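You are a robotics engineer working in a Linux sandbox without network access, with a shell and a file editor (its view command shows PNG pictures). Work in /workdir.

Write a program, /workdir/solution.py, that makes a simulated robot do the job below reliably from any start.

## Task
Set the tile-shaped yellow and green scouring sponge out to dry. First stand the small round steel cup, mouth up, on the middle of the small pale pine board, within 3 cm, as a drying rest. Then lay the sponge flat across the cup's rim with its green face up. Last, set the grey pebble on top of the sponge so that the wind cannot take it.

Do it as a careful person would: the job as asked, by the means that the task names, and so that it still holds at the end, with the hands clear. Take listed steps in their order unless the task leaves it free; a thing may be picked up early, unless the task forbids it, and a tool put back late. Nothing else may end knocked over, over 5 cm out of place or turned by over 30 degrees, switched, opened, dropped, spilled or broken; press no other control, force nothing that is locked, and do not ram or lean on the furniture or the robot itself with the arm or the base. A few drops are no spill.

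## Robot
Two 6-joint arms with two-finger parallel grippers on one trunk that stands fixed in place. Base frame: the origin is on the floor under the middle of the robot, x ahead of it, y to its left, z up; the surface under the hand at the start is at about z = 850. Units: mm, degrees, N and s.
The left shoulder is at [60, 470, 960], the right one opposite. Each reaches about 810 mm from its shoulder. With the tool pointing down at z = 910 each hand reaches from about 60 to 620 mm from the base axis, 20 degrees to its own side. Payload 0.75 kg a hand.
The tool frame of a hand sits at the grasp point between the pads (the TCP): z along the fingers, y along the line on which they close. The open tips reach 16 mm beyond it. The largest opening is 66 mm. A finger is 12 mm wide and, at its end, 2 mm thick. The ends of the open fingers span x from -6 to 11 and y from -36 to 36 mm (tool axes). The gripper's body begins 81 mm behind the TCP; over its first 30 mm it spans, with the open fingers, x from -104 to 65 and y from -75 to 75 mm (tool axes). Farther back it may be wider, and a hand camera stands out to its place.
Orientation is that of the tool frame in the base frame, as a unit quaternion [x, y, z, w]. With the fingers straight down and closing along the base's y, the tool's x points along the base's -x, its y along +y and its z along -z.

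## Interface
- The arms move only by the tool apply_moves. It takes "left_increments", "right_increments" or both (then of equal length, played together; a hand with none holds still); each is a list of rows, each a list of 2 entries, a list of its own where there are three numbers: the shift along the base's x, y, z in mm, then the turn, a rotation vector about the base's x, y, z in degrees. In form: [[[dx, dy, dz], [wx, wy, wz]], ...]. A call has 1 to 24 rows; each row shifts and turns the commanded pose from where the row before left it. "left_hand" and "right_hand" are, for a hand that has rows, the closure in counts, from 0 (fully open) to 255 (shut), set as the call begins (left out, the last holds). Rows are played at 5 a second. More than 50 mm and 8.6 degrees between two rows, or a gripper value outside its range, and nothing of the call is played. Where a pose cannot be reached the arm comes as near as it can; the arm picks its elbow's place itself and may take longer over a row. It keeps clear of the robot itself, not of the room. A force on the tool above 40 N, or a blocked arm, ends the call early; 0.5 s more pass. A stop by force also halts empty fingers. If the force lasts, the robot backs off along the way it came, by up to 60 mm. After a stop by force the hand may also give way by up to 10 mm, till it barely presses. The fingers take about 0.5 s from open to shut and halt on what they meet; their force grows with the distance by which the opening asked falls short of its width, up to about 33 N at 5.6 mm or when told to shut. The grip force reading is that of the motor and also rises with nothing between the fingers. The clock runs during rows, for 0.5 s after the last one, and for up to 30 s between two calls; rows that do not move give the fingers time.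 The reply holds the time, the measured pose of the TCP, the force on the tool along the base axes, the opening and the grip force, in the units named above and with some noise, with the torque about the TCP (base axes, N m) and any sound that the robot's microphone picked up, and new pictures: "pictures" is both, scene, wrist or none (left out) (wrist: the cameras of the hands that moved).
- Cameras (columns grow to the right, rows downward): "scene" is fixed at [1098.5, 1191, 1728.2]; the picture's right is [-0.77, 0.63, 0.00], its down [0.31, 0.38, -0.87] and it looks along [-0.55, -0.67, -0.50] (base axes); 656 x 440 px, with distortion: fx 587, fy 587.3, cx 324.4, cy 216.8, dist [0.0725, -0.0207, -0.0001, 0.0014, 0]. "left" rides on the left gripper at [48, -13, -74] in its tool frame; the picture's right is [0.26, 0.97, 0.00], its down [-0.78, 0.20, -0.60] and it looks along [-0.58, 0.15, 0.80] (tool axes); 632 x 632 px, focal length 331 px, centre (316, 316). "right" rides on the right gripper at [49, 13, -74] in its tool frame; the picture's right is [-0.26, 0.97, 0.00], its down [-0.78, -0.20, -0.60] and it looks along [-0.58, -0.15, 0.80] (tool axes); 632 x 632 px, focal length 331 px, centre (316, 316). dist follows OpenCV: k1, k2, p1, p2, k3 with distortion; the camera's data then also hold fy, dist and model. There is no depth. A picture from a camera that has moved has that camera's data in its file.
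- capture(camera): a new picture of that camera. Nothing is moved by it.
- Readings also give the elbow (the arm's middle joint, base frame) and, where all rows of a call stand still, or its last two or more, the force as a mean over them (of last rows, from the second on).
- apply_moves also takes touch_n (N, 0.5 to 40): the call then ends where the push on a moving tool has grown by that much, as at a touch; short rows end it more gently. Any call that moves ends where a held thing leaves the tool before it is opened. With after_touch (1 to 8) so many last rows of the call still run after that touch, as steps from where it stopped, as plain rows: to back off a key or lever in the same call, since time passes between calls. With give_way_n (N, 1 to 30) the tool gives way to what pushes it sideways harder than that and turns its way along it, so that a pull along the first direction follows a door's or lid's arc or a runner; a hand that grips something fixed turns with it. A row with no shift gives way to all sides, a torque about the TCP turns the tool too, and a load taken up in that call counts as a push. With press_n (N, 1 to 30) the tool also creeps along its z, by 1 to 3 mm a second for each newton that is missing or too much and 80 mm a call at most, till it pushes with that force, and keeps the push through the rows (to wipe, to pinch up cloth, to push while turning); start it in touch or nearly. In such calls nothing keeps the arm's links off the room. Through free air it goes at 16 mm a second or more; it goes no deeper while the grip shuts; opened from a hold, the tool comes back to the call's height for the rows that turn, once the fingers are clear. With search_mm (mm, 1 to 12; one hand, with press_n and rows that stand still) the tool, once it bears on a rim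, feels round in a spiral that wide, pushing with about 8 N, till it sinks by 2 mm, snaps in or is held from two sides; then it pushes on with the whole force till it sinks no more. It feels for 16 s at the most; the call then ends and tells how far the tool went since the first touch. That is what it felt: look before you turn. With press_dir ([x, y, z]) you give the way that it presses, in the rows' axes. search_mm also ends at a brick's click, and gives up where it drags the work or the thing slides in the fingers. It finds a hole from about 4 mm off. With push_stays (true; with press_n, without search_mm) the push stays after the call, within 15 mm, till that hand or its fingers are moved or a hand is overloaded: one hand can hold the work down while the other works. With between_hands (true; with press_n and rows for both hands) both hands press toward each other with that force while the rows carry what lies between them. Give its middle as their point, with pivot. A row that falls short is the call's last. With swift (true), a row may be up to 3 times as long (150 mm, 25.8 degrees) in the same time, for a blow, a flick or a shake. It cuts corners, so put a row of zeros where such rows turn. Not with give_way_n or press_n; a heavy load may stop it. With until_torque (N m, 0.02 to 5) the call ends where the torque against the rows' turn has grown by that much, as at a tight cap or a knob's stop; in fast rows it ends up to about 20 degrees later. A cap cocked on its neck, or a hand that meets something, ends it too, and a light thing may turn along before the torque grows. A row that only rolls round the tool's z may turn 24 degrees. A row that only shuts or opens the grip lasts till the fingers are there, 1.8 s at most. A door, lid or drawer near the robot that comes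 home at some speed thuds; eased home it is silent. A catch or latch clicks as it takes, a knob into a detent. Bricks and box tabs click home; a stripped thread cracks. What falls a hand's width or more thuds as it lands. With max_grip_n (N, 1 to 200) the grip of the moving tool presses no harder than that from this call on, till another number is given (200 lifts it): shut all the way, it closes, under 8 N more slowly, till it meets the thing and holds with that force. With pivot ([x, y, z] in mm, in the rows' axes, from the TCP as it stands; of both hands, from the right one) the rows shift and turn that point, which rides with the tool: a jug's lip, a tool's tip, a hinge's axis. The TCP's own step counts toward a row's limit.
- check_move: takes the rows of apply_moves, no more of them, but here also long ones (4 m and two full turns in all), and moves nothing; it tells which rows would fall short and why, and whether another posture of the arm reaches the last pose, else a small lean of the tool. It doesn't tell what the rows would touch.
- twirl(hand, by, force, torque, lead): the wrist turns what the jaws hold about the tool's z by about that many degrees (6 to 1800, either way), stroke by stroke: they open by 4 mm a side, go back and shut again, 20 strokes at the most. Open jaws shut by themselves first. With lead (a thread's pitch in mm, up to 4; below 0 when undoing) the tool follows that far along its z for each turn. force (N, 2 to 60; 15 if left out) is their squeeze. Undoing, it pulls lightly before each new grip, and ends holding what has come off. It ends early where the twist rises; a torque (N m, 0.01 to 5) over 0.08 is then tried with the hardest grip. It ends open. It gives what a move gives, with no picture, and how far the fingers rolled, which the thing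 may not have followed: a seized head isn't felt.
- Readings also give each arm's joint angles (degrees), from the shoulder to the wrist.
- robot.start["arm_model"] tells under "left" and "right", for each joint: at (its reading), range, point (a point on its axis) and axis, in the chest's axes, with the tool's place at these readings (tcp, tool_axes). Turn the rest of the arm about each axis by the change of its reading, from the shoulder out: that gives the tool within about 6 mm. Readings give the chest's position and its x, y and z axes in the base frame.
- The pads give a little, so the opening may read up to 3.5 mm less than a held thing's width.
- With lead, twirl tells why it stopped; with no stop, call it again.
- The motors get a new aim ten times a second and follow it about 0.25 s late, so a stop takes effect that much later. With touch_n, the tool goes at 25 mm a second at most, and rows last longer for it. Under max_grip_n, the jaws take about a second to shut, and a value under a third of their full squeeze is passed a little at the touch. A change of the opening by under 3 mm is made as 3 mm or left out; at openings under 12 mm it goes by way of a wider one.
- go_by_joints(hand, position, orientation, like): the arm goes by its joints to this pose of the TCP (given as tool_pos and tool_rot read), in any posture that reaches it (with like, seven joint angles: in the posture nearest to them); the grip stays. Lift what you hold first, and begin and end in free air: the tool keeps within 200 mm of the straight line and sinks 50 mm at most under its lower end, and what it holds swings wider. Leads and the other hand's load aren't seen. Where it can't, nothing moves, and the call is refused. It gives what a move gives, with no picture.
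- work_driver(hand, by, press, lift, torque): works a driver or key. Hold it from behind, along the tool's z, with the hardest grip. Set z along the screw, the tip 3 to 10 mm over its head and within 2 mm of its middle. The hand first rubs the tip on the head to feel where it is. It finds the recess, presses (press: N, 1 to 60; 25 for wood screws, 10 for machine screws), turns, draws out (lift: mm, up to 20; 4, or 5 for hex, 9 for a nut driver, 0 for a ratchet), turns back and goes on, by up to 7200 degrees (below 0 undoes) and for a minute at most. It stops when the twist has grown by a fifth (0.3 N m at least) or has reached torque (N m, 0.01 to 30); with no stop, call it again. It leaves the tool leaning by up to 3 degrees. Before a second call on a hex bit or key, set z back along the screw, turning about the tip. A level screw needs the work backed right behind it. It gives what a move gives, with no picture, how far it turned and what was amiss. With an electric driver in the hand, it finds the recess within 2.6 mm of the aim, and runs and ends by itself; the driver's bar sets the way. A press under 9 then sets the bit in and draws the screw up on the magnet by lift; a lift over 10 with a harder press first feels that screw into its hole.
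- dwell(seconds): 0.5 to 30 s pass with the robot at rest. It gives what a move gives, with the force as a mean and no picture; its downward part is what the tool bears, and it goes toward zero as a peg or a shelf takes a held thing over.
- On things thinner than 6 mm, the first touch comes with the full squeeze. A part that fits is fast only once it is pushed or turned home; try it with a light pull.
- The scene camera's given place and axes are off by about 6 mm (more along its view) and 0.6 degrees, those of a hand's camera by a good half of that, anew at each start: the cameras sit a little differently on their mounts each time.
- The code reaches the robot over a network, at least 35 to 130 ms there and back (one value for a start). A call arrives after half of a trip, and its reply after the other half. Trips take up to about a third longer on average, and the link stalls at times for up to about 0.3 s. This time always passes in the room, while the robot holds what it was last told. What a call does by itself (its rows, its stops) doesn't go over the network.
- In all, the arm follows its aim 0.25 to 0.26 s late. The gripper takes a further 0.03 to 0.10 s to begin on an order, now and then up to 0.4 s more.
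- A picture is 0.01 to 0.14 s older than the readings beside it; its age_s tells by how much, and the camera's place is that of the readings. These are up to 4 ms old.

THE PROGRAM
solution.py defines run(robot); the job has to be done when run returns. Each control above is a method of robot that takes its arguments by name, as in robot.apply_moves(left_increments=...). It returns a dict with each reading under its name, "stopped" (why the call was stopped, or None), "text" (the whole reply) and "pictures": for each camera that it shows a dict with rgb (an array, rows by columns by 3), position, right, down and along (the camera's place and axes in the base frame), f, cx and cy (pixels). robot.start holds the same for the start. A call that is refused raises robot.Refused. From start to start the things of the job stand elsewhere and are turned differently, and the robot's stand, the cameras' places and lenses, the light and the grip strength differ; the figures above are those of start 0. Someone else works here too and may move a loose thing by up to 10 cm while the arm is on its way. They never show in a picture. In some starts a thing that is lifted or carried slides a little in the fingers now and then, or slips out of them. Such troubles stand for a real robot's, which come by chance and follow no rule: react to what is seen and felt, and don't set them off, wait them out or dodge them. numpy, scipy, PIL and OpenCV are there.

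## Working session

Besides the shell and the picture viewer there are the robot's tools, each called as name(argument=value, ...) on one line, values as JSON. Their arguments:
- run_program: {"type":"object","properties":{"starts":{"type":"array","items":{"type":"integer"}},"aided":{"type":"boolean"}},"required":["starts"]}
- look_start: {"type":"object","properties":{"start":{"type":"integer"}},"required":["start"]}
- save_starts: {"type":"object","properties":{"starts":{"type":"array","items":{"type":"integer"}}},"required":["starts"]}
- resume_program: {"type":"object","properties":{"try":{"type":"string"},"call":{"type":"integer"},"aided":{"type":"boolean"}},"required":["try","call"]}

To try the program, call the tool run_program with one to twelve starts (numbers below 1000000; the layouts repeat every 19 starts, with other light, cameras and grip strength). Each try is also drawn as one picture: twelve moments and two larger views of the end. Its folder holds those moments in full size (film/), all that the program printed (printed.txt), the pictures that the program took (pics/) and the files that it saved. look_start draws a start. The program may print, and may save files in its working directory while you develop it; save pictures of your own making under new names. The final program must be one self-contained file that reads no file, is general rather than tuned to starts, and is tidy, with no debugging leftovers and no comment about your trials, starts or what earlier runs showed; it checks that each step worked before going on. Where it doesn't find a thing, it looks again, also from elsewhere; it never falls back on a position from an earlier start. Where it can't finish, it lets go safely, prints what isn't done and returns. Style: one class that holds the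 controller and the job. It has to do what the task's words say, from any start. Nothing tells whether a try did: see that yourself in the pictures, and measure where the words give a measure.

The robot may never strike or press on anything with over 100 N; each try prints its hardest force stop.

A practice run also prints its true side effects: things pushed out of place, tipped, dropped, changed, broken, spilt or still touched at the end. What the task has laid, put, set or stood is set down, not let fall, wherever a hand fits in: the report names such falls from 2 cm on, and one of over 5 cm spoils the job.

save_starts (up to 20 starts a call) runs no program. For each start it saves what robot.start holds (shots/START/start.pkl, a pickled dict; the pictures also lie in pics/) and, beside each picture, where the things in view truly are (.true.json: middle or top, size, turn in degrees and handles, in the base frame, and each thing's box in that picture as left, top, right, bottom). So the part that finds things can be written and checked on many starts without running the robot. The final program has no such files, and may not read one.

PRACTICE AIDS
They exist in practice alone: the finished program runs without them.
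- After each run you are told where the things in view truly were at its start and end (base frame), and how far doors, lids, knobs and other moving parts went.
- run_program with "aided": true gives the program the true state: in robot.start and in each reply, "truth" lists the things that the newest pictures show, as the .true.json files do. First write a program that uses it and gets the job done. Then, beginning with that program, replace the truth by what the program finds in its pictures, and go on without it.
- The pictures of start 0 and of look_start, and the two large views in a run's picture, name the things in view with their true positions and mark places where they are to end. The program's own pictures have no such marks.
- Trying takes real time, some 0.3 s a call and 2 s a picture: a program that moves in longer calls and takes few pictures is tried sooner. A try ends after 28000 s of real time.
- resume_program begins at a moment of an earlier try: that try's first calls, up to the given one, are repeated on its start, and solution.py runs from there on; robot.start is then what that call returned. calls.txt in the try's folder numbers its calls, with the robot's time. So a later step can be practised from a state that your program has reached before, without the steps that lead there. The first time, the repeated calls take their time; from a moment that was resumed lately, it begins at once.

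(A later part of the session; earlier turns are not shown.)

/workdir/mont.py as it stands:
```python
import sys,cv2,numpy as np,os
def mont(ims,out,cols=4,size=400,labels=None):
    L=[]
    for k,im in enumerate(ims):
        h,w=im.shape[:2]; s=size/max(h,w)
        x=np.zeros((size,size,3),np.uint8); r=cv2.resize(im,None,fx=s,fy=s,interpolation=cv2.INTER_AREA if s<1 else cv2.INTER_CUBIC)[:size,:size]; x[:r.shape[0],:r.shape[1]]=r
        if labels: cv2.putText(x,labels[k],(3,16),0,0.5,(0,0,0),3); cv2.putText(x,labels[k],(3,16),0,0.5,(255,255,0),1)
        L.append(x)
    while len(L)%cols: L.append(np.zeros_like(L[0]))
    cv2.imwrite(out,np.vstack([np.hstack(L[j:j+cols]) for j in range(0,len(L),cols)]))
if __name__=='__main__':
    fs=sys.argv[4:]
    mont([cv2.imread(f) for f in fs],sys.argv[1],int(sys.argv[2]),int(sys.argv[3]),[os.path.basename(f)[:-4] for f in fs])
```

View /workdir/pics/a.png

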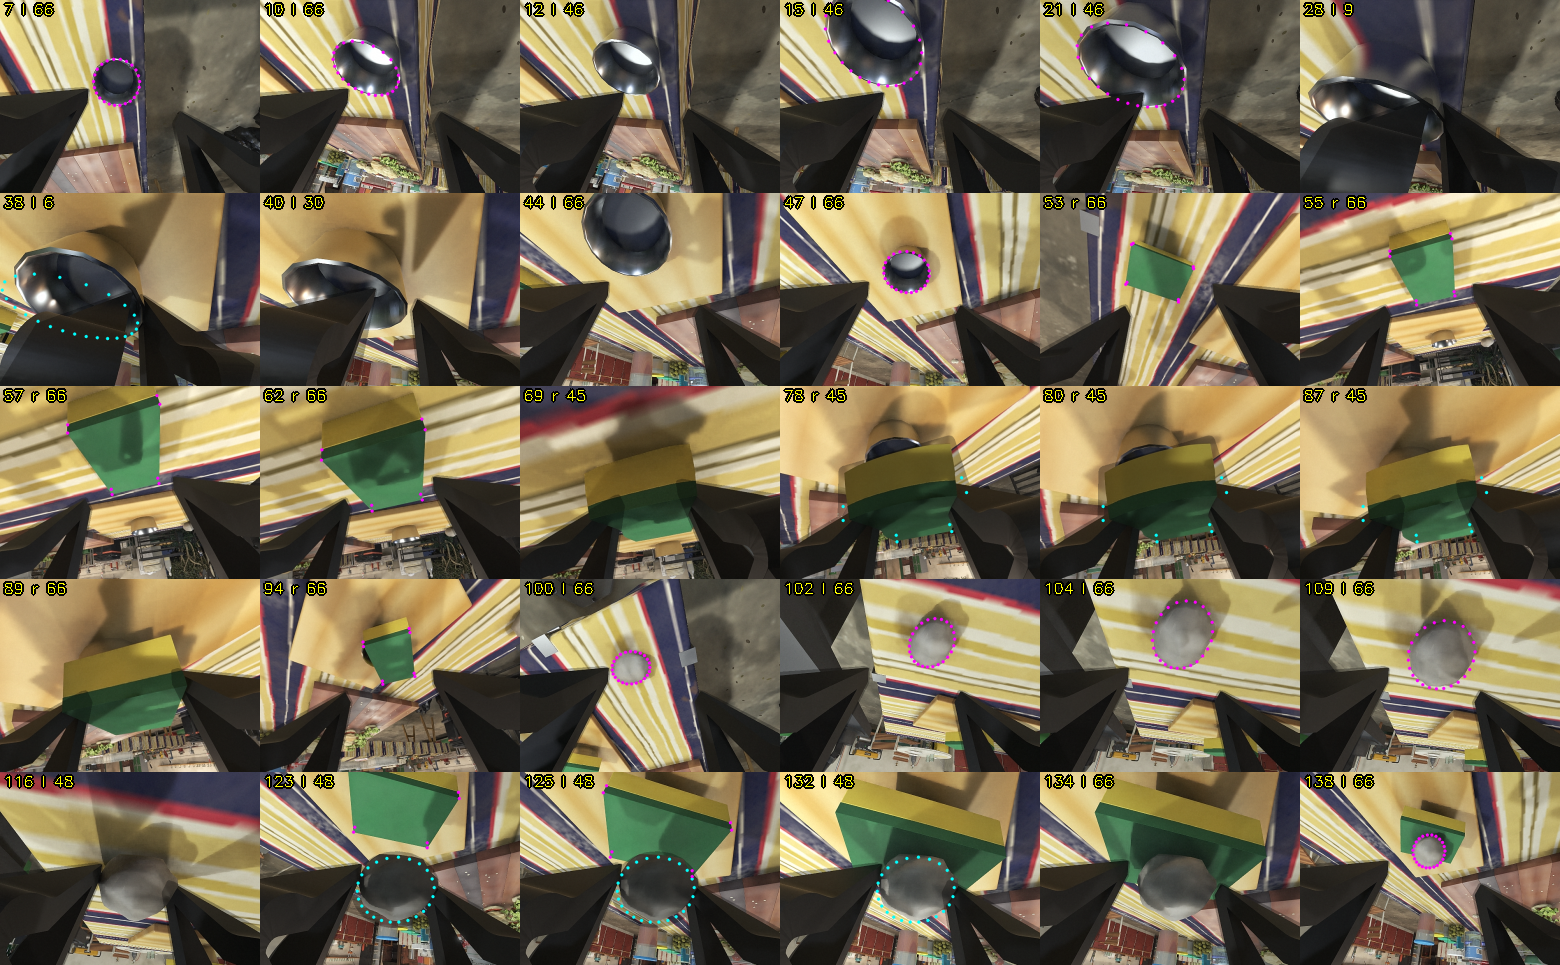

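```bash
cd /workdir; for s in 4 9; do echo == $s; grep -v "^      #" runs/005_start$s/log.txt | sed 's/array//g' | cut -c1-170 | sed -n 3,34p | grep -v "PLAN\|survey"; done; grep -A14 "fingers left [0-9]\.\|fingers left 1" runs/005_start[49]/log.txt | grep -o "w [0-9.]*" | tr '\n' ' '; python3 show.py 005_start4 25 110
```

```text
== 4
#8 search cup [553.6 213.6 879.4] sc 0.93 slant 4.1 yaw 180 -true [-0.4  1.6 -1.1]
#12 follow cup [558.1 218.6 882.2] sc 0.89 slant 4.2 yaw 180 -true [4.1 6.6 1.7]
#13 fingers left 46.0 F 0.1
   true {'cup': ([554. , 212. , 880.5]), 'sponge': ([ 549., -333.,  880.]), 'pebble': ([439. , 213. , 867.5])} [0, None, 0] tcp [521.4 202.1 964. ]
#17 follow cup [559.9 214.4 875.6] sc 0.92 slant 1.3 yaw 0 -true [ 5.9  2.4 -4.9]
#22 lowered, met False, over goal [ 0.1  1.  -1.2]
#23 follow cup [554.2 215.  880.1] sc 0.76 slant 1.9 yaw 0 -true [ 0.2  3.  -0.4]
#27 lowered, met False, over goal [-0.3  0.4  0.9]
#28 fingers left 3.9 F 21.5
   true {'cup': ([551. , 208. , 880.5]), 'sponge': ([ 549., -333.,  880.]), 'pebble': ([439. , 213. , 867.5])} [0, None, 0] tcp [538.  186.9 874.7]
#43 lowered, met True, over goal [-1.2  1.4  0.2]
   true {'cup': ([470. , -14. , 895.5]), 'sponge': ([ 549., -333.,  880.]), 'pebble': ([439. , 213. , 867.5])} [0, None, 0] tcp [450.3 -27.5 890.6]
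#45 fingers left 30.4 F 0.1
   true {'cup': ([470. , -14. , 895.5]), 'sponge': ([ 549., -333.,  880.]), 'pebble': ([439. , 213. , 867.5])} [0, None, 0] tcp [450.  -27.7 890.8]
#49 fingers left 66.0 F 0.1
   true {'cup': ([470. , -14. , 895.5]), 'sponge': ([ 549., -333.,  880.]), 'pebble': ([439. , 213. , 867.5])} [0, None, 0] tcp [451.8 -25.9 946.6]
#54 search cup [472.4 -15.5 890.2] sc 0.99 slant 3.4 yaw 0 -true [ 2.4 -1.5 -5.3]
#59 search sponge [ 544.9 -332.5  877.9] sc 1.00 slant 2.6 yaw 121 -true [-4.1  0.5 -2.1]
#61 follow sponge [ 547.6 -333.7  877.3] sc 1.00 slant 3.6 yaw 121 -true [-1.4 -0.7 -2.7]
#63 follow sponge [ 550.6 -337.6  880. ] sc 1.00 slant 0.5 yaw 121 -true [ 1.6 -4.6  0. ]
#68 lowered, met False, over goal [ 0.3 -0.8  0.4]
#69 follow sponge [ 550.2 -337.2  880.3] sc 1.00 slant 0.3 yaw 121 -true [ 1.2 -4.2  0.3]
#74 lowered, met False, over goal [-1.   0.5 -1.5]
   TEXT time: 95.0 | left_tool_pos: [297.8, 521.3, 1075.9] | left_tool_rot: [0.002, 1.0, 0.017, 0.023] | left_wrist_force: [-2.3, -1.4, -3.0] | left_mean force: [4.86, 1.
#75 TROUBLE RuntimeError: the right hand was stopped: stopped in row 2 (right hand): the held thing left the tool; the commanded pose is now the measured one
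#76 fingers right 65.5 F 0.0
   true {'cup': ([470. , -14. , 895.5]), 'sponge': ([ 548.5, -334. ,  880. ]), 'pebble': ([439. , 213. , 867.5])} [0, None, 0] tcp [ 540.3 -322.1  872.4]
== 9
#8 search cup [653.  199.6 867.9] sc 0.92 slant 9.6 yaw 180 -true [  9.    4.6 -12.6]
#11 follow cup [646.9 195.1 877.6] sc 0.97 slant 6.5 yaw 180 -true [ 2.9  0.1 -2.9]
#12 fingers left 45.8 F 0.1
   true {'cup': ([644. , 195. , 880.5]), 'sponge': ([ 580., -268.,  880.]), 'pebble': ([384. , 239. , 867.5])} [0, None, 0] tcp [611.3 196.3 942.3]
#15 follow cup [642.4 190.5 875.7] sc 0.88 slant 0.5 yaw 180 -true [-1.6 -4.5 -4.8]
#17 lowered, met False, over goal [-1.1 -1.   0.6]
#18 follow cup [643.7 190.2 875.4] sc 0.81 slant 1.0 yaw 180 -true [-0.3 -4.8 -5.1]
#23 lowered, met False, over goal [ 0.5  1.2 -1.1]
#24 fingers left 2.4 F 26.7
   true {'cup': ([642. , 194. , 881.5]), 'sponge': ([ 580., -268.,  880.]), 'pebble': ([384. , 239. , 867.5])} [1, None, 0] tcp [622.4 169.4 870.5]
#40 lowered, met True, over goal [-0.  -0.7  0.3]
   true {'cup': ([411. ,  17. , 898.5]), 'sponge': ([ 580., -268.,  880.]), 'pebble': ([384. , 239. , 867.5])} [6, None, 0] tcp [388.6  -5.3 890.8]
#42 fingers left 29.7 F 0.1
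   true {'cup': ([411. ,  18. , 895.5]), 'sponge': ([ 580., -268.,  880.]), 'pebble': ([384. , 239. , 867.5])} [0, None, 0] tcp [388.7  -3.8 890.4]
#46 fingers left 65.5 F 0.1
   true {'cup': ([411. ,  18. , 895.5]), 'sponge': ([ 580., -268.,  880.]), 'pebble': ([384. , 239. , 867.5])} [0, None, 0] tcp [389.5  -5.8 942.8]
#50 search cup [412.9  14.7 883.6] sc 0.96 slant 5.1 yaw 0 -true [  1.9  -3.3 -11.9]
#56 search sponge [ 586.5 -265.9  878.4] sc 1.00 slant 1.4 yaw 22 -true [ 6.5  2.1 -1.6]
#59 follow sponge [ 581.2 -264.6  881.2] sc 1.00 slant 0.6 yaw 23 -true [1.2 3.4 1.2]
#62 follow sponge [ 580.8 -265.1  881.3] sc 1.00 slant 0.2 yaw 23 -true [0.8 2.9 1.3]
#66 lowered, met False, over goal [-0.1 -0.6 -0.1]
#67 follow sponge [ 580.7 -265.3  881.6] sc 1.00 slant 0.1 yaw 23 -true [0.7 2.7 1.6]
#72 lowered, met False, over goal [-0.7 -0.1 -2.4]
   TEXT time: 87.7 | left_tool_pos: [298.5, 518.7, 1074.6] | left_tool_rot: [0.001, 0.999, 0.052, 0.005] | left_wrist_force: [0.7, 0.8, 0.3] | left_mean force: [0.8, 0.27
#73 TROUBLE RuntimeError: the right hand was stopped: stopped in row 2 (right hand): the held thing left the tool; the commanded pose is now the measured one
#74 fingers right 66.1 F 0.0
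   true {'cup': ([411. ,  18. , 895.5]), 'sponge': ([ 580.2, -268.5,  880. ]), 'pebble': ([384. , 239. , 867.5])} [0, None, 0] tcp [ 563.3 -272.5  872.8]
w 2.6 w 2.6 w 2.6 w 2.6 w 2.5 w 2.5 w 2.5 w 2.5 w 2.4 w 2.8 w 3.5 w 3.5 w 3.5 w 1.4 w 1.4 w 1.4 w 1.4 w 1.4 w 1.4 w 1.4 w 1.4 w 1.4 w 1.4 w 1.4 w 1.4 w 1.4 
```

View /workdir/pics/a.png

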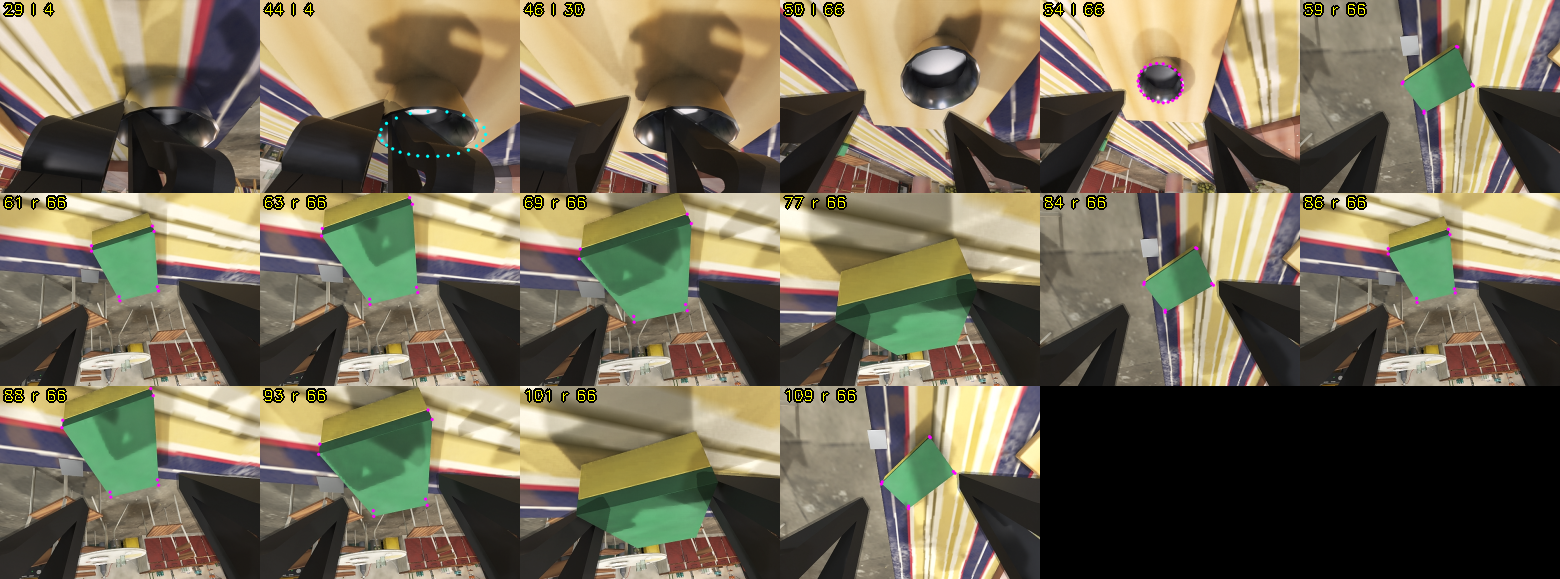

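```bash
cd /workdir && ls && wc -l vis.py job.py devtail.py && cat vis.py
```

```text
a1.py
a2.py
a3.py
a4.py
a4.txt
a5.py
a6.py
a7.py
a8.py
a9.py
aided1.py
crops.py
devbase.py
devtail.py
ex2.py
job.py
kin.py
lib.py
mont.py
pics
runs
shots
show.py
solution.py
start0
summ.py
t1.py
t2.py
t3.py
t4.py
t5.py
t6.py
t7.py
tp.pkl
truepose.py
vis.py
  389 vis.py
  603 job.py
   66 devtail.py
 1058 total
"""Stand the steel cup on the pine board, lay the sponge across it and weigh it down with the pebble.

Lengths are in mm and angles in degrees, in the base frame unless a name says otherwise.
"""
from functools import cache
from itertools import product
from types import SimpleNamespace

import cv2
import numpy as np
from scipy.ndimage import gaussian_filter1d, maximum_filter, minimum_filter1d
from scipy.optimize import least_squares
from scipy.spatial.transform import Rotation

UP = np.array([0.0, 0.0, 1.0])
TABLE_Z = 850.0
WORK_AREA = ((240.0, 800.0), (-520.0, 460.0))

BOARD = np.array([260.0, 190.0, 15.0])
SPONGE = np.array([90.0, 60.0, 30.0])
GREEN_LAYER = 7.7
RIM_RADIUS = 35.0
PEBBLE_AXES = np.array([28.5, 23.5, 17.5])

# A thing's place is the middle of the cup's rim, of the sponge's green face, or of the pebble.
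PLACE_HEIGHT = {"cup": 31.0, "sponge": 30.0, "pebble": 17.5}


# ---------------------------------------------------------------- geometry

def unit(vectors):
    return vectors / (np.linalg.norm(vectors, axis=-1, keepdims=True) + 1e-9)


def turn(rotvec):
    return Rotation.from_rotvec(rotvec, degrees=True).as_matrix()


def rotvec_of(matrix):
    return Rotation.from_matrix(matrix).as_rotvec(degrees=True)


def way(heading):
    return np.array([np.cos(np.radians(heading)), np.sin(np.radians(heading)), 0.0])


def heading_of(vector):
    return np.degrees(np.arctan2(vector[1], vector[0]))


def apart(a, b):
    """Distance in plan."""
    return np.linalg.norm((a - b)[..., :2], axis=-1)


def grid(xs, ys, zs):
    return np.stack(np.meshgrid(xs, ys, zs, indexing="ij"), -1).astype(float)


def solve(misfit, start, doubts, tolerance):
    """Least squares that discounts misfits beyond the tolerance, and keeps each change near zero by its doubt."""
    def residuals(change):
        off = misfit(change)
        return np.r_[np.sign(off) * tolerance * np.sqrt(np.log1p((off / tolerance) ** 2)), change / doubts]
    return least_squares(residuals, start, max_nfev=25)


def thing(place, axes=np.eye(3), score=0.0):
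    """A thing's pose: its place, and as columns its long, short and upward axes."""
    return SimpleNamespace(place=np.array(place, float), axes=axes, score=score)


# ---------------------------------------------------------------- pictures

def make_view(picture, place=None, axes=None):
    """A picture with its camera and its colours as brightness, redness and yellowness."""
    red, green, blue = np.log(cv2.GaussianBlur(picture["rgb"].astype(np.float32), (0, 0), 0.7) + 12).transpose(2, 0, 1)
    return SimpleNamespace(
        colour=np.dstack([(red + green + blue) / 3, red - green, green - blue]),
        free=np.ones(red.shape, np.float32),
        place=np.array(picture["position"], float) if place is None else place,
        axes=np.array([picture["right"], picture["down"], picture["along"]], float) if axes is None else axes,
        focal=np.array([picture["f"], picture.get("fy", picture["f"])], float),
        centre=np.array([picture["cx"], picture["cy"]], float),
        dist=np.array(picture.get("dist", np.zeros(5)), float))


def project(view, points):
    local = (points - view.place) @ view.axes.T
    x, y = np.moveaxis(local[..., :2] / np.maximum(local[..., 2:], 1.0), -1, 0)
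    if np.any(view.dist):
        k1, k2, p1, p2, k3 = view.dist
        r2 = np.minimum(x * x + y * y, 1.5)
        radial = 1 + r2 * (k1 + r2 * (k2 + r2 * k3))
        x, y = (x * radial + 2 * p1 * x * y + p2 * (r2 + 2 * x * x),
                y * radial + 2 * p2 * x * y + p1 * (r2 + 2 * y * y))
    return np.stack([x, y], -1) * view.focal + view.centre


def sample(image, pixels):
    """The image's values between its pixels; zero outside."""
    count, channels = pixels.size // 2, image.shape[2:]
    block = np.resize(np.clip(pixels, -9, 9999).astype(np.float32), (count // 1024 + 1, 1024, 2))
    values = cv2.remap(image, block, None, cv2.INTER_LINEAR)
    return values.reshape(-1, *channels)[:count].reshape(*pixels.shape[:-1], *channels)


def pixels_per_mm(view, place):
    return view.focal[0] / max((place - view.place) @ view.axes[2], 40.0)


def loop_normals(loop):
    """Unit normals of closed curves, pointing outward."""
    along = np.roll(loop, -1, -2) - np.roll(loop, 1, -2)
    normals = unit(np.stack([along[..., 1], -along[..., 0]], -1))
    outward = (normals * (loop - loop.mean(-2, keepdims=True))).sum((-1, -2), keepdims=True)
    return normals * np.sign(outward)


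def hide(view, points, margin):
    """Mark the part of the picture that a convex body covers."""
    hull = cv2.convexHull(np.clip(project(view, points), -3000, 3000).astype(np.int32))
    cv2.fillConvexPoly(view.free, hull, 0.0)
    cv2.polylines(view.free, [hull], True, 0.0, 2 * margin)


# ---------------------------------------------------------------- the board

def find_board(view):
    """Match the board's outline against the wood-coloured part of the work area."""
    cell, border = 3.0, 24.0
    cells = grid(np.arange(*WORK_AREA[0], cell), np.arange(*WORK_AREA[1], cell), [TABLE_Z + BOARD[2] / 2])[:, :, 0]
    bright, redness, yellowness = sample(view.colour, project(view, cells)).transpose(2, 0, 1)
    yellow = (yellowness > 0.17) & (bright > 4.5) & (redness > -0.05)
    if yellow.mean() < 0.03:
        return None
    hue = cv2.GaussianBlur(redness - 0.15 * yellowness, (0, 0), 1.0)
    hue -= np.percentile(hue[yellow], 20)
    wood = (np.clip((hue - 0.01) / 0.02, 0, 1) * (hue < 0.17) * yellow).astype(np.float32)
    span = np.arange(-64, 65) * cell
    offsets = grid(span, span, [0])[:, :, 0]
    best = thing(np.zeros(3), score=0.4)
    for yaw in range(0, 180, 2):
        axes = turn(UP * yaw)
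        beyond = (np.abs(offsets @ axes) - BOARD / 2)[..., :2].max(-1)
        inside, edge, outside = beyond < 0, (beyond < 0) & (beyond > -border), (beyond > 0) & (beyond < border)
        kernel = (inside / inside.sum() + edge / edge.sum()) / 2 - outside / outside.sum()
        scores = cv2.filter2D(wood, -1, kernel.astype(np.float32), borderType=cv2.BORDER_CONSTANT)
        if scores.max() > best.score:
            best = thing(cells[np.unravel_index(scores.argmax(), scores.shape)] + UP * BOARD[2] / 2, axes, scores.max())
    return best if best.place.any() else None


# ---------------------------------------------------------------- the cup and the pebble

def outline(kind, places, axes, eye, count):
    """Points on the cup's rim, or on the pebble's outline as seen from the eye."""
    angles = np.linspace(0, 2 * np.pi, count, endpoint=False)[:, None]
    places = places[..., None, :]
    if kind == "cup":
        return places + RIM_RADIUS * (np.cos(angles) * axes[:, 0] + np.sin(angles) * axes[:, 1])
    shape = axes * PEBBLE_AXES
    to_eye = (eye - places) @ np.linalg.inv(shape).T
    near = 1 / np.maximum((to_eye ** 2).sum(-1, keepdims=True), 1.5)
    across = unit(np.cross(to_eye, [0.01, 0.0, 1.0]))
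    circle = np.cos(angles) * across + np.sin(angles) * np.cross(unit(to_eye), across)
    return places + (to_eye * near + circle * np.sqrt(1 - near)) @ shape.T


def edge_field(view, blur):
    """Edge direction (as a doubled angle) times a strength that levels off at one."""
    smooth = cv2.GaussianBlur(view.colour * np.float32([0.6, 1.5, 1.2]), (0, 0), blur)
    dy, dx = (g * blur for g in np.gradient(smooth, axis=(0, 1)))
    energy = (dx * dx + dy * dy).sum(2)
    weight = view.free / (energy + 0.035 ** 2)
    return np.dstack([(dx * dx - dy * dy).sum(2) * weight, 2 * (dx * dy).sum(2) * weight, view.free]).astype(np.float32)


def round_scores(view, field, kind, places, axes):
    """How much each place looks like the thing: an edge all round, bare steel or stone within, colour without."""
    loop = project(view, outline(kind, places, axes, view.place, 32))
    nx, ny = np.moveaxis(loop_normals(loop), -1, 0)
    cos2, sin2, free = np.moveaxis(sample(field, loop), -1, 0)
    edge = (cos2 * (nx * nx - ny * ny) + sin2 * 2 * nx * ny).sum(-1) / np.maximum(free.sum(-1), 22)

    def rings(*scales):
        middle = loop.mean(-2, keepdims=True)
        pixels = np.concatenate([middle + scale * (loop[..., ::2, :] - middle) for scale in scales], -2)
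        return sample(view.colour, pixels), sample(view.free, pixels) > 0.99

    def share(mask, seen):
        return (mask & seen).sum(-1) / np.maximum(seen.sum(-1), 0.5 * seen.shape[-1])

    (within, seen), (without, seen_without) = rings(0.4, 0.75), rings(1.3)
    bright, redness, yellowness = np.moveaxis(within, -1, 0)
    typical = np.median(within, -2, keepdims=True)
    coloured = share(np.abs(without - typical)[..., 1:].max(-1) > 0.12, seen_without)
    grey = (np.abs(redness - 0.02) < 0.16) & (yellowness < 0.2)
    if kind == "cup":
        bare = share(grey & (yellowness > -0.35), seen) * np.minimum(1, 0.3 + 2 * share(bright < 4.6, seen))
    else:
        even = (np.abs(within - typical) < [0.55, 0.07, 0.08]).all(-1)
        bare = share(grey & even & (yellowness > -0.08), seen) ** 2 * np.clip((typical[..., 0, 0] - 4.1) / 0.6, 0, 1)
    return edge * bare * np.minimum(1, 0.3 + 2 * coloured)


def round_candidates(view, kind, places):
    """Separate matches for the cup or the pebble on a grid of places, the best first."""
    field = edge_field(view, max(0.6, 2.0 * pixels_per_mm(view, places.reshape(-1, 3).mean(0))))
    turns = [turn(UP * yaw) for yaw in (range(0, 180, 20) if kind == "pebble" else [0])]
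    scores = np.array([round_scores(view, field, kind, row, turns[0]) for row in places])
    peaks = np.argwhere((scores == maximum_filter(scores, 11)) & (scores > 0.08))
    steps = np.arange(-6, 6.1, 1.5)
    found = []
    for peak in sorted(map(tuple, peaks), key=lambda peak: -scores[peak])[:12]:
        near = places[peak] + grid(steps, steps, [0]).reshape(-1, 3)
        close = np.array([round_scores(view, field, kind, near, axes) for axes in turns])
        which_turn, which_place = np.unravel_index(close.argmax(), close.shape)
        found.append(thing(near[which_place], turns[which_turn], close.max()))
    return sorted(found, key=lambda each: -each.score)


def edge_points(view, loop, reach, blur, weights, inner=None):
    """The clearest colour edge across each point of a closed curve, and whether there is one.

    With an inner colour, edges count less once the way from within has left that colour.
    """
    normals = loop_normals(loop)
    step = max(0.25, blur / 3)
    offsets = np.arange(-reach - 3 * blur, reach + 3 * blur, step)
    pixels = loop[:, None] + normals[:, None] * offsets[:, None]
    colours = sample(view.colour, pixels) * weights
    change = gaussian_filter1d(colours, blur / step, axis=1, order=1, mode="nearest")
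    strength = np.linalg.norm(change, axis=2) * blur / step
    clear = minimum_filter1d(sample(view.free, pixels), int(4 * blur / step) | 1, axis=1) > 0.99
    strength *= clear * np.exp(-0.5 * (offsets / reach) ** 2) * (np.abs(offsets) <= reach)
    if inner is not None:
        strayed = np.maximum.accumulate(np.linalg.norm(colours - inner * weights, axis=2), axis=1)
        strength /= 1 + (np.roll(strayed, int((2 * blur + 1) / step), axis=1) / 0.3) ** 4
    best, each = strength.argmax(1), np.arange(len(loop))
    return pixels[each, best], normals, (strength[each, best] > 0.012) & clear[:, len(offsets) // 2]


def fit_round(view, kind, guess, height_doubt, turn_doubt):
    """Fit the cup's rim or the pebble's outline from a near guess; the score is the share that fits."""
    scale = pixels_per_mm(view, guess.place)
    is_cup = kind == "cup"
    weights = np.float32([0.6 if is_cup else 0.3, 1.5, 1.5])
    doubts = np.array([40, 40, height_doubt, *([turn_doubt, turn_doubt, 1] if is_cup else [2, 2, 6 * turn_doubt])])

    def loop_at(change):
        return project(view, outline(kind, guess.place + change[:3], turn(change[3:]) @ guess.axes, view.place, 72))

    def misfit(change):
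        return ((loop_at(change) - points) * normals).sum(1)[good] / max(scale, 0.6)

    change = np.zeros(6)
    for reach in (6, 5, 4, 3, 2.5) if is_cup else (7, 6, 5, 5):
        loop = loop_at(change)
        inner = None if is_cup else np.median(sample(view.colour, (loop + loop.mean(0)) / 2), 0)
        points, normals, good = edge_points(view, loop, max(1.5, reach * scale), max(0.6, 0.6 * scale), weights, inner)
        change = solve(misfit, change, doubts / (2 if is_cup else 4), reach / 3).x
    score = (np.abs(misfit(change)) < (1.3 if is_cup else 2.5)).sum() / len(good)
    return thing(guess.place + change[:3], turn(change[3:]) @ guess.axes, score)


# ---------------------------------------------------------------- the sponge

def sponge_corners(sponge, depth):
    """The corners of the sponge's upper part, down to that depth."""
    corners = np.array(list(product([-0.5, 0.5], [-0.5, 0.5], [0, -1]))) * [*SPONGE[:2], depth]
    return sponge.place + corners @ sponge.axes.T


def hull_distance(corners, pixels):
    """How far each pixel lies outside the hull of the corners."""
    hull = corners[cv2.convexHull(corners.astype(np.float32), returnPoints=False)[:, 0]]
    return ((pixels[:, None] - hull) * side_normals(hull)).sum(2).max(1)


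def side_normals(hull):
    sides = np.roll(hull, -1, 0) - hull
    return unit(np.c_[sides[:, 1], -sides[:, 0]])


def on_plane(view, pixel, height):
    """The point at that height that a pixel shows, or None above the horizon."""
    ideal = cv2.undistortPoints(((pixel - view.centre) / view.focal).reshape(1, 1, 2), np.eye(3), view.dist)
    ray = np.r_[ideal.ravel(), 1] @ view.axes
    return view.place + ray * (height - view.place[2]) / ray[2] if ray[2] < -0.05 else None


def green_mask(view):
    _, redness, yellowness = view.colour.transpose(2, 0, 1)
    green = ((redness < -0.2) & (yellowness > 0.02) & (view.free > 0)).astype(np.uint8)
    return cv2.morphologyEx(green, cv2.MORPH_OPEN, np.ones((3, 3)))


def green_patches(view):
    patches = cv2.findContours(green_mask(view), cv2.RETR_EXTERNAL, cv2.CHAIN_APPROX_NONE)[0]
    return [patch[:, 0].astype(np.float32) for patch in patches if len(patch) > 30]


def sponge_candidates(view, height, height_doubt, turn_doubt):
    """Poses of the sponge that explain the picture's green patches, the best first."""
    found = []
    for patch in green_patches(view):
        place = on_plane(view, patch.mean(0), height)
        if place is None or not in_work_area(place):
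            continue
        corners = project(view, sponge_corners(thing(place), GREEN_LAYER)).astype(np.float32)
        if 0.25 < cv2.contourArea(patch) / cv2.contourArea(cv2.convexHull(corners)) < 3:
            guesses = [thing(place, turn(UP * yaw)) for yaw in range(0, 180, 30)]
            found.append(fit_sponge(view, [patch], guesses, height_doubt, turn_doubt))
    return sorted(found, key=lambda each: -each.score)


def follow_sponge(view, guess, height_doubt, turn_doubt):
    """Fit the sponge from a near guess."""
    corners = project(view, sponge_corners(guess, GREEN_LAYER))
    near = [patch for patch in green_patches(view) if hull_distance(corners, patch).min() < 0]
    return fit_sponge(view, near, [guess], height_doubt, turn_doubt)


def fit_sponge(view, patches, guesses, height_doubt, turn_doubt):
    """Fit the green layer's silhouette to the patches' borders; the score is the share that fits."""
    scale = pixels_per_mm(view, guesses[0].place)
    points = np.zeros((0, 2))
    for patch in patches:
        loop = gaussian_filter1d(patch, min(2.0, scale), axis=0, mode="wrap")[::max(1, len(patch) // 120)]
        edge, _, good = edge_points(view, loop, 2.5, 0.7, np.float32([0.5, 1.5, 0.5]))
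        points = np.vstack([points, edge[good]])
    if len(points) < 20:
        return thing(guesses[0].place)
    doubts = np.array([60, 60, height_doubt, turn_doubt, turn_doubt, 200])

    def changed(guess, change):
        return thing(guess.place + change[:3], turn(change[3:]) @ guess.axes)

    def misfit_for(guess):
        return lambda change: hull_distance(project(view, sponge_corners(changed(guess, change), GREEN_LAYER)), points) / scale

    rough, guess = min(((solve(misfit_for(guess), np.zeros(6), doubts / 3, 3), guess) for guess in guesses),
                       key=lambda each: each[0].cost)
    misfit = misfit_for(guess)
    change = solve(misfit, solve(misfit, rough.x, doubts, 1).x, doubts, 0.4).x
    found = changed(guess, change)
    inside = project(view, found.place + grid(np.linspace(-0.4, 0.4, 9), np.linspace(-0.4, 0.4, 7), [0]) * SPONGE @ found.axes.T)
    filled = sample(green_mask(view), inside).sum() / max(sample(view.free, inside).sum(), 10)
    found.score = (np.abs(misfit(change)) < 0.8 + 1.5 / scale).mean() * min(1, filled)
    return found


def in_work_area(place):
    return all(low < value < high for value, (low, high) in zip(place, WORK_AREA))


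# ---------------------------------------------------------------- the fingers in a hand's picture

def finger_points(opening, side):
    """Corners of a finger in the tool frame: three at the tip, then those farther back."""
    corners = np.array([[7.9, 0, 16], [-1.7, 0, 16], [7.9, 3, 16], [-25.5, 6.5, -50], [15.3, 17.8, -20],
                        [21, 28, -45], [-25, 50, -55], [22, 0, -58]])
    return (corners + [0, opening / 2 - 0.14, 0]) * [1, side, 1]


def mount_shift(view, opening):
    """How far a hand's camera truly sits from its given place, from the edges of the open fingers.

    The view is in the tool frame.
    """
    points, tangents = [], []
    for side, (first, last, count) in product((-1, 1), ((0, 1, 6), (1, 3, 16), (4, 2, 12))):
        a, b = finger_points(opening, side)[[first, last]]
        points += list(a + (b - a) * np.linspace(0.12, 0.9, count)[:, None])
        tangents += [unit(b - a) * side] * count
    points, bright = np.array(points), np.ascontiguousarray(view.colour[..., 0])
    along = unit(project(view, points + tangents) - project(view, points))
    outward = np.c_[-along[:, 1], along[:, 0]]
    shift = np.zeros(3)
    for step, reach, limit in ((1.0, 3.0, 0.4), (0.2, 1.0, 0.8)):
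        span = np.arange(-12, 13) * step
        shifts = shift + grid(span, span, span).reshape(-1, 3)
        pixels = project(view, points - shifts[:, None])
        linear = np.exp(bright - 4.5) if step < 1 else bright
        contrast = sample(linear, pixels + reach * outward) - sample(linear, pixels - reach * outward)
        scores = (np.clip(contrast, -0.3, limit) if step == 1 else np.sign(contrast) * np.abs(contrast) ** limit).mean(1)
        shift = shifts[scores.argmax()]
    return shift
```

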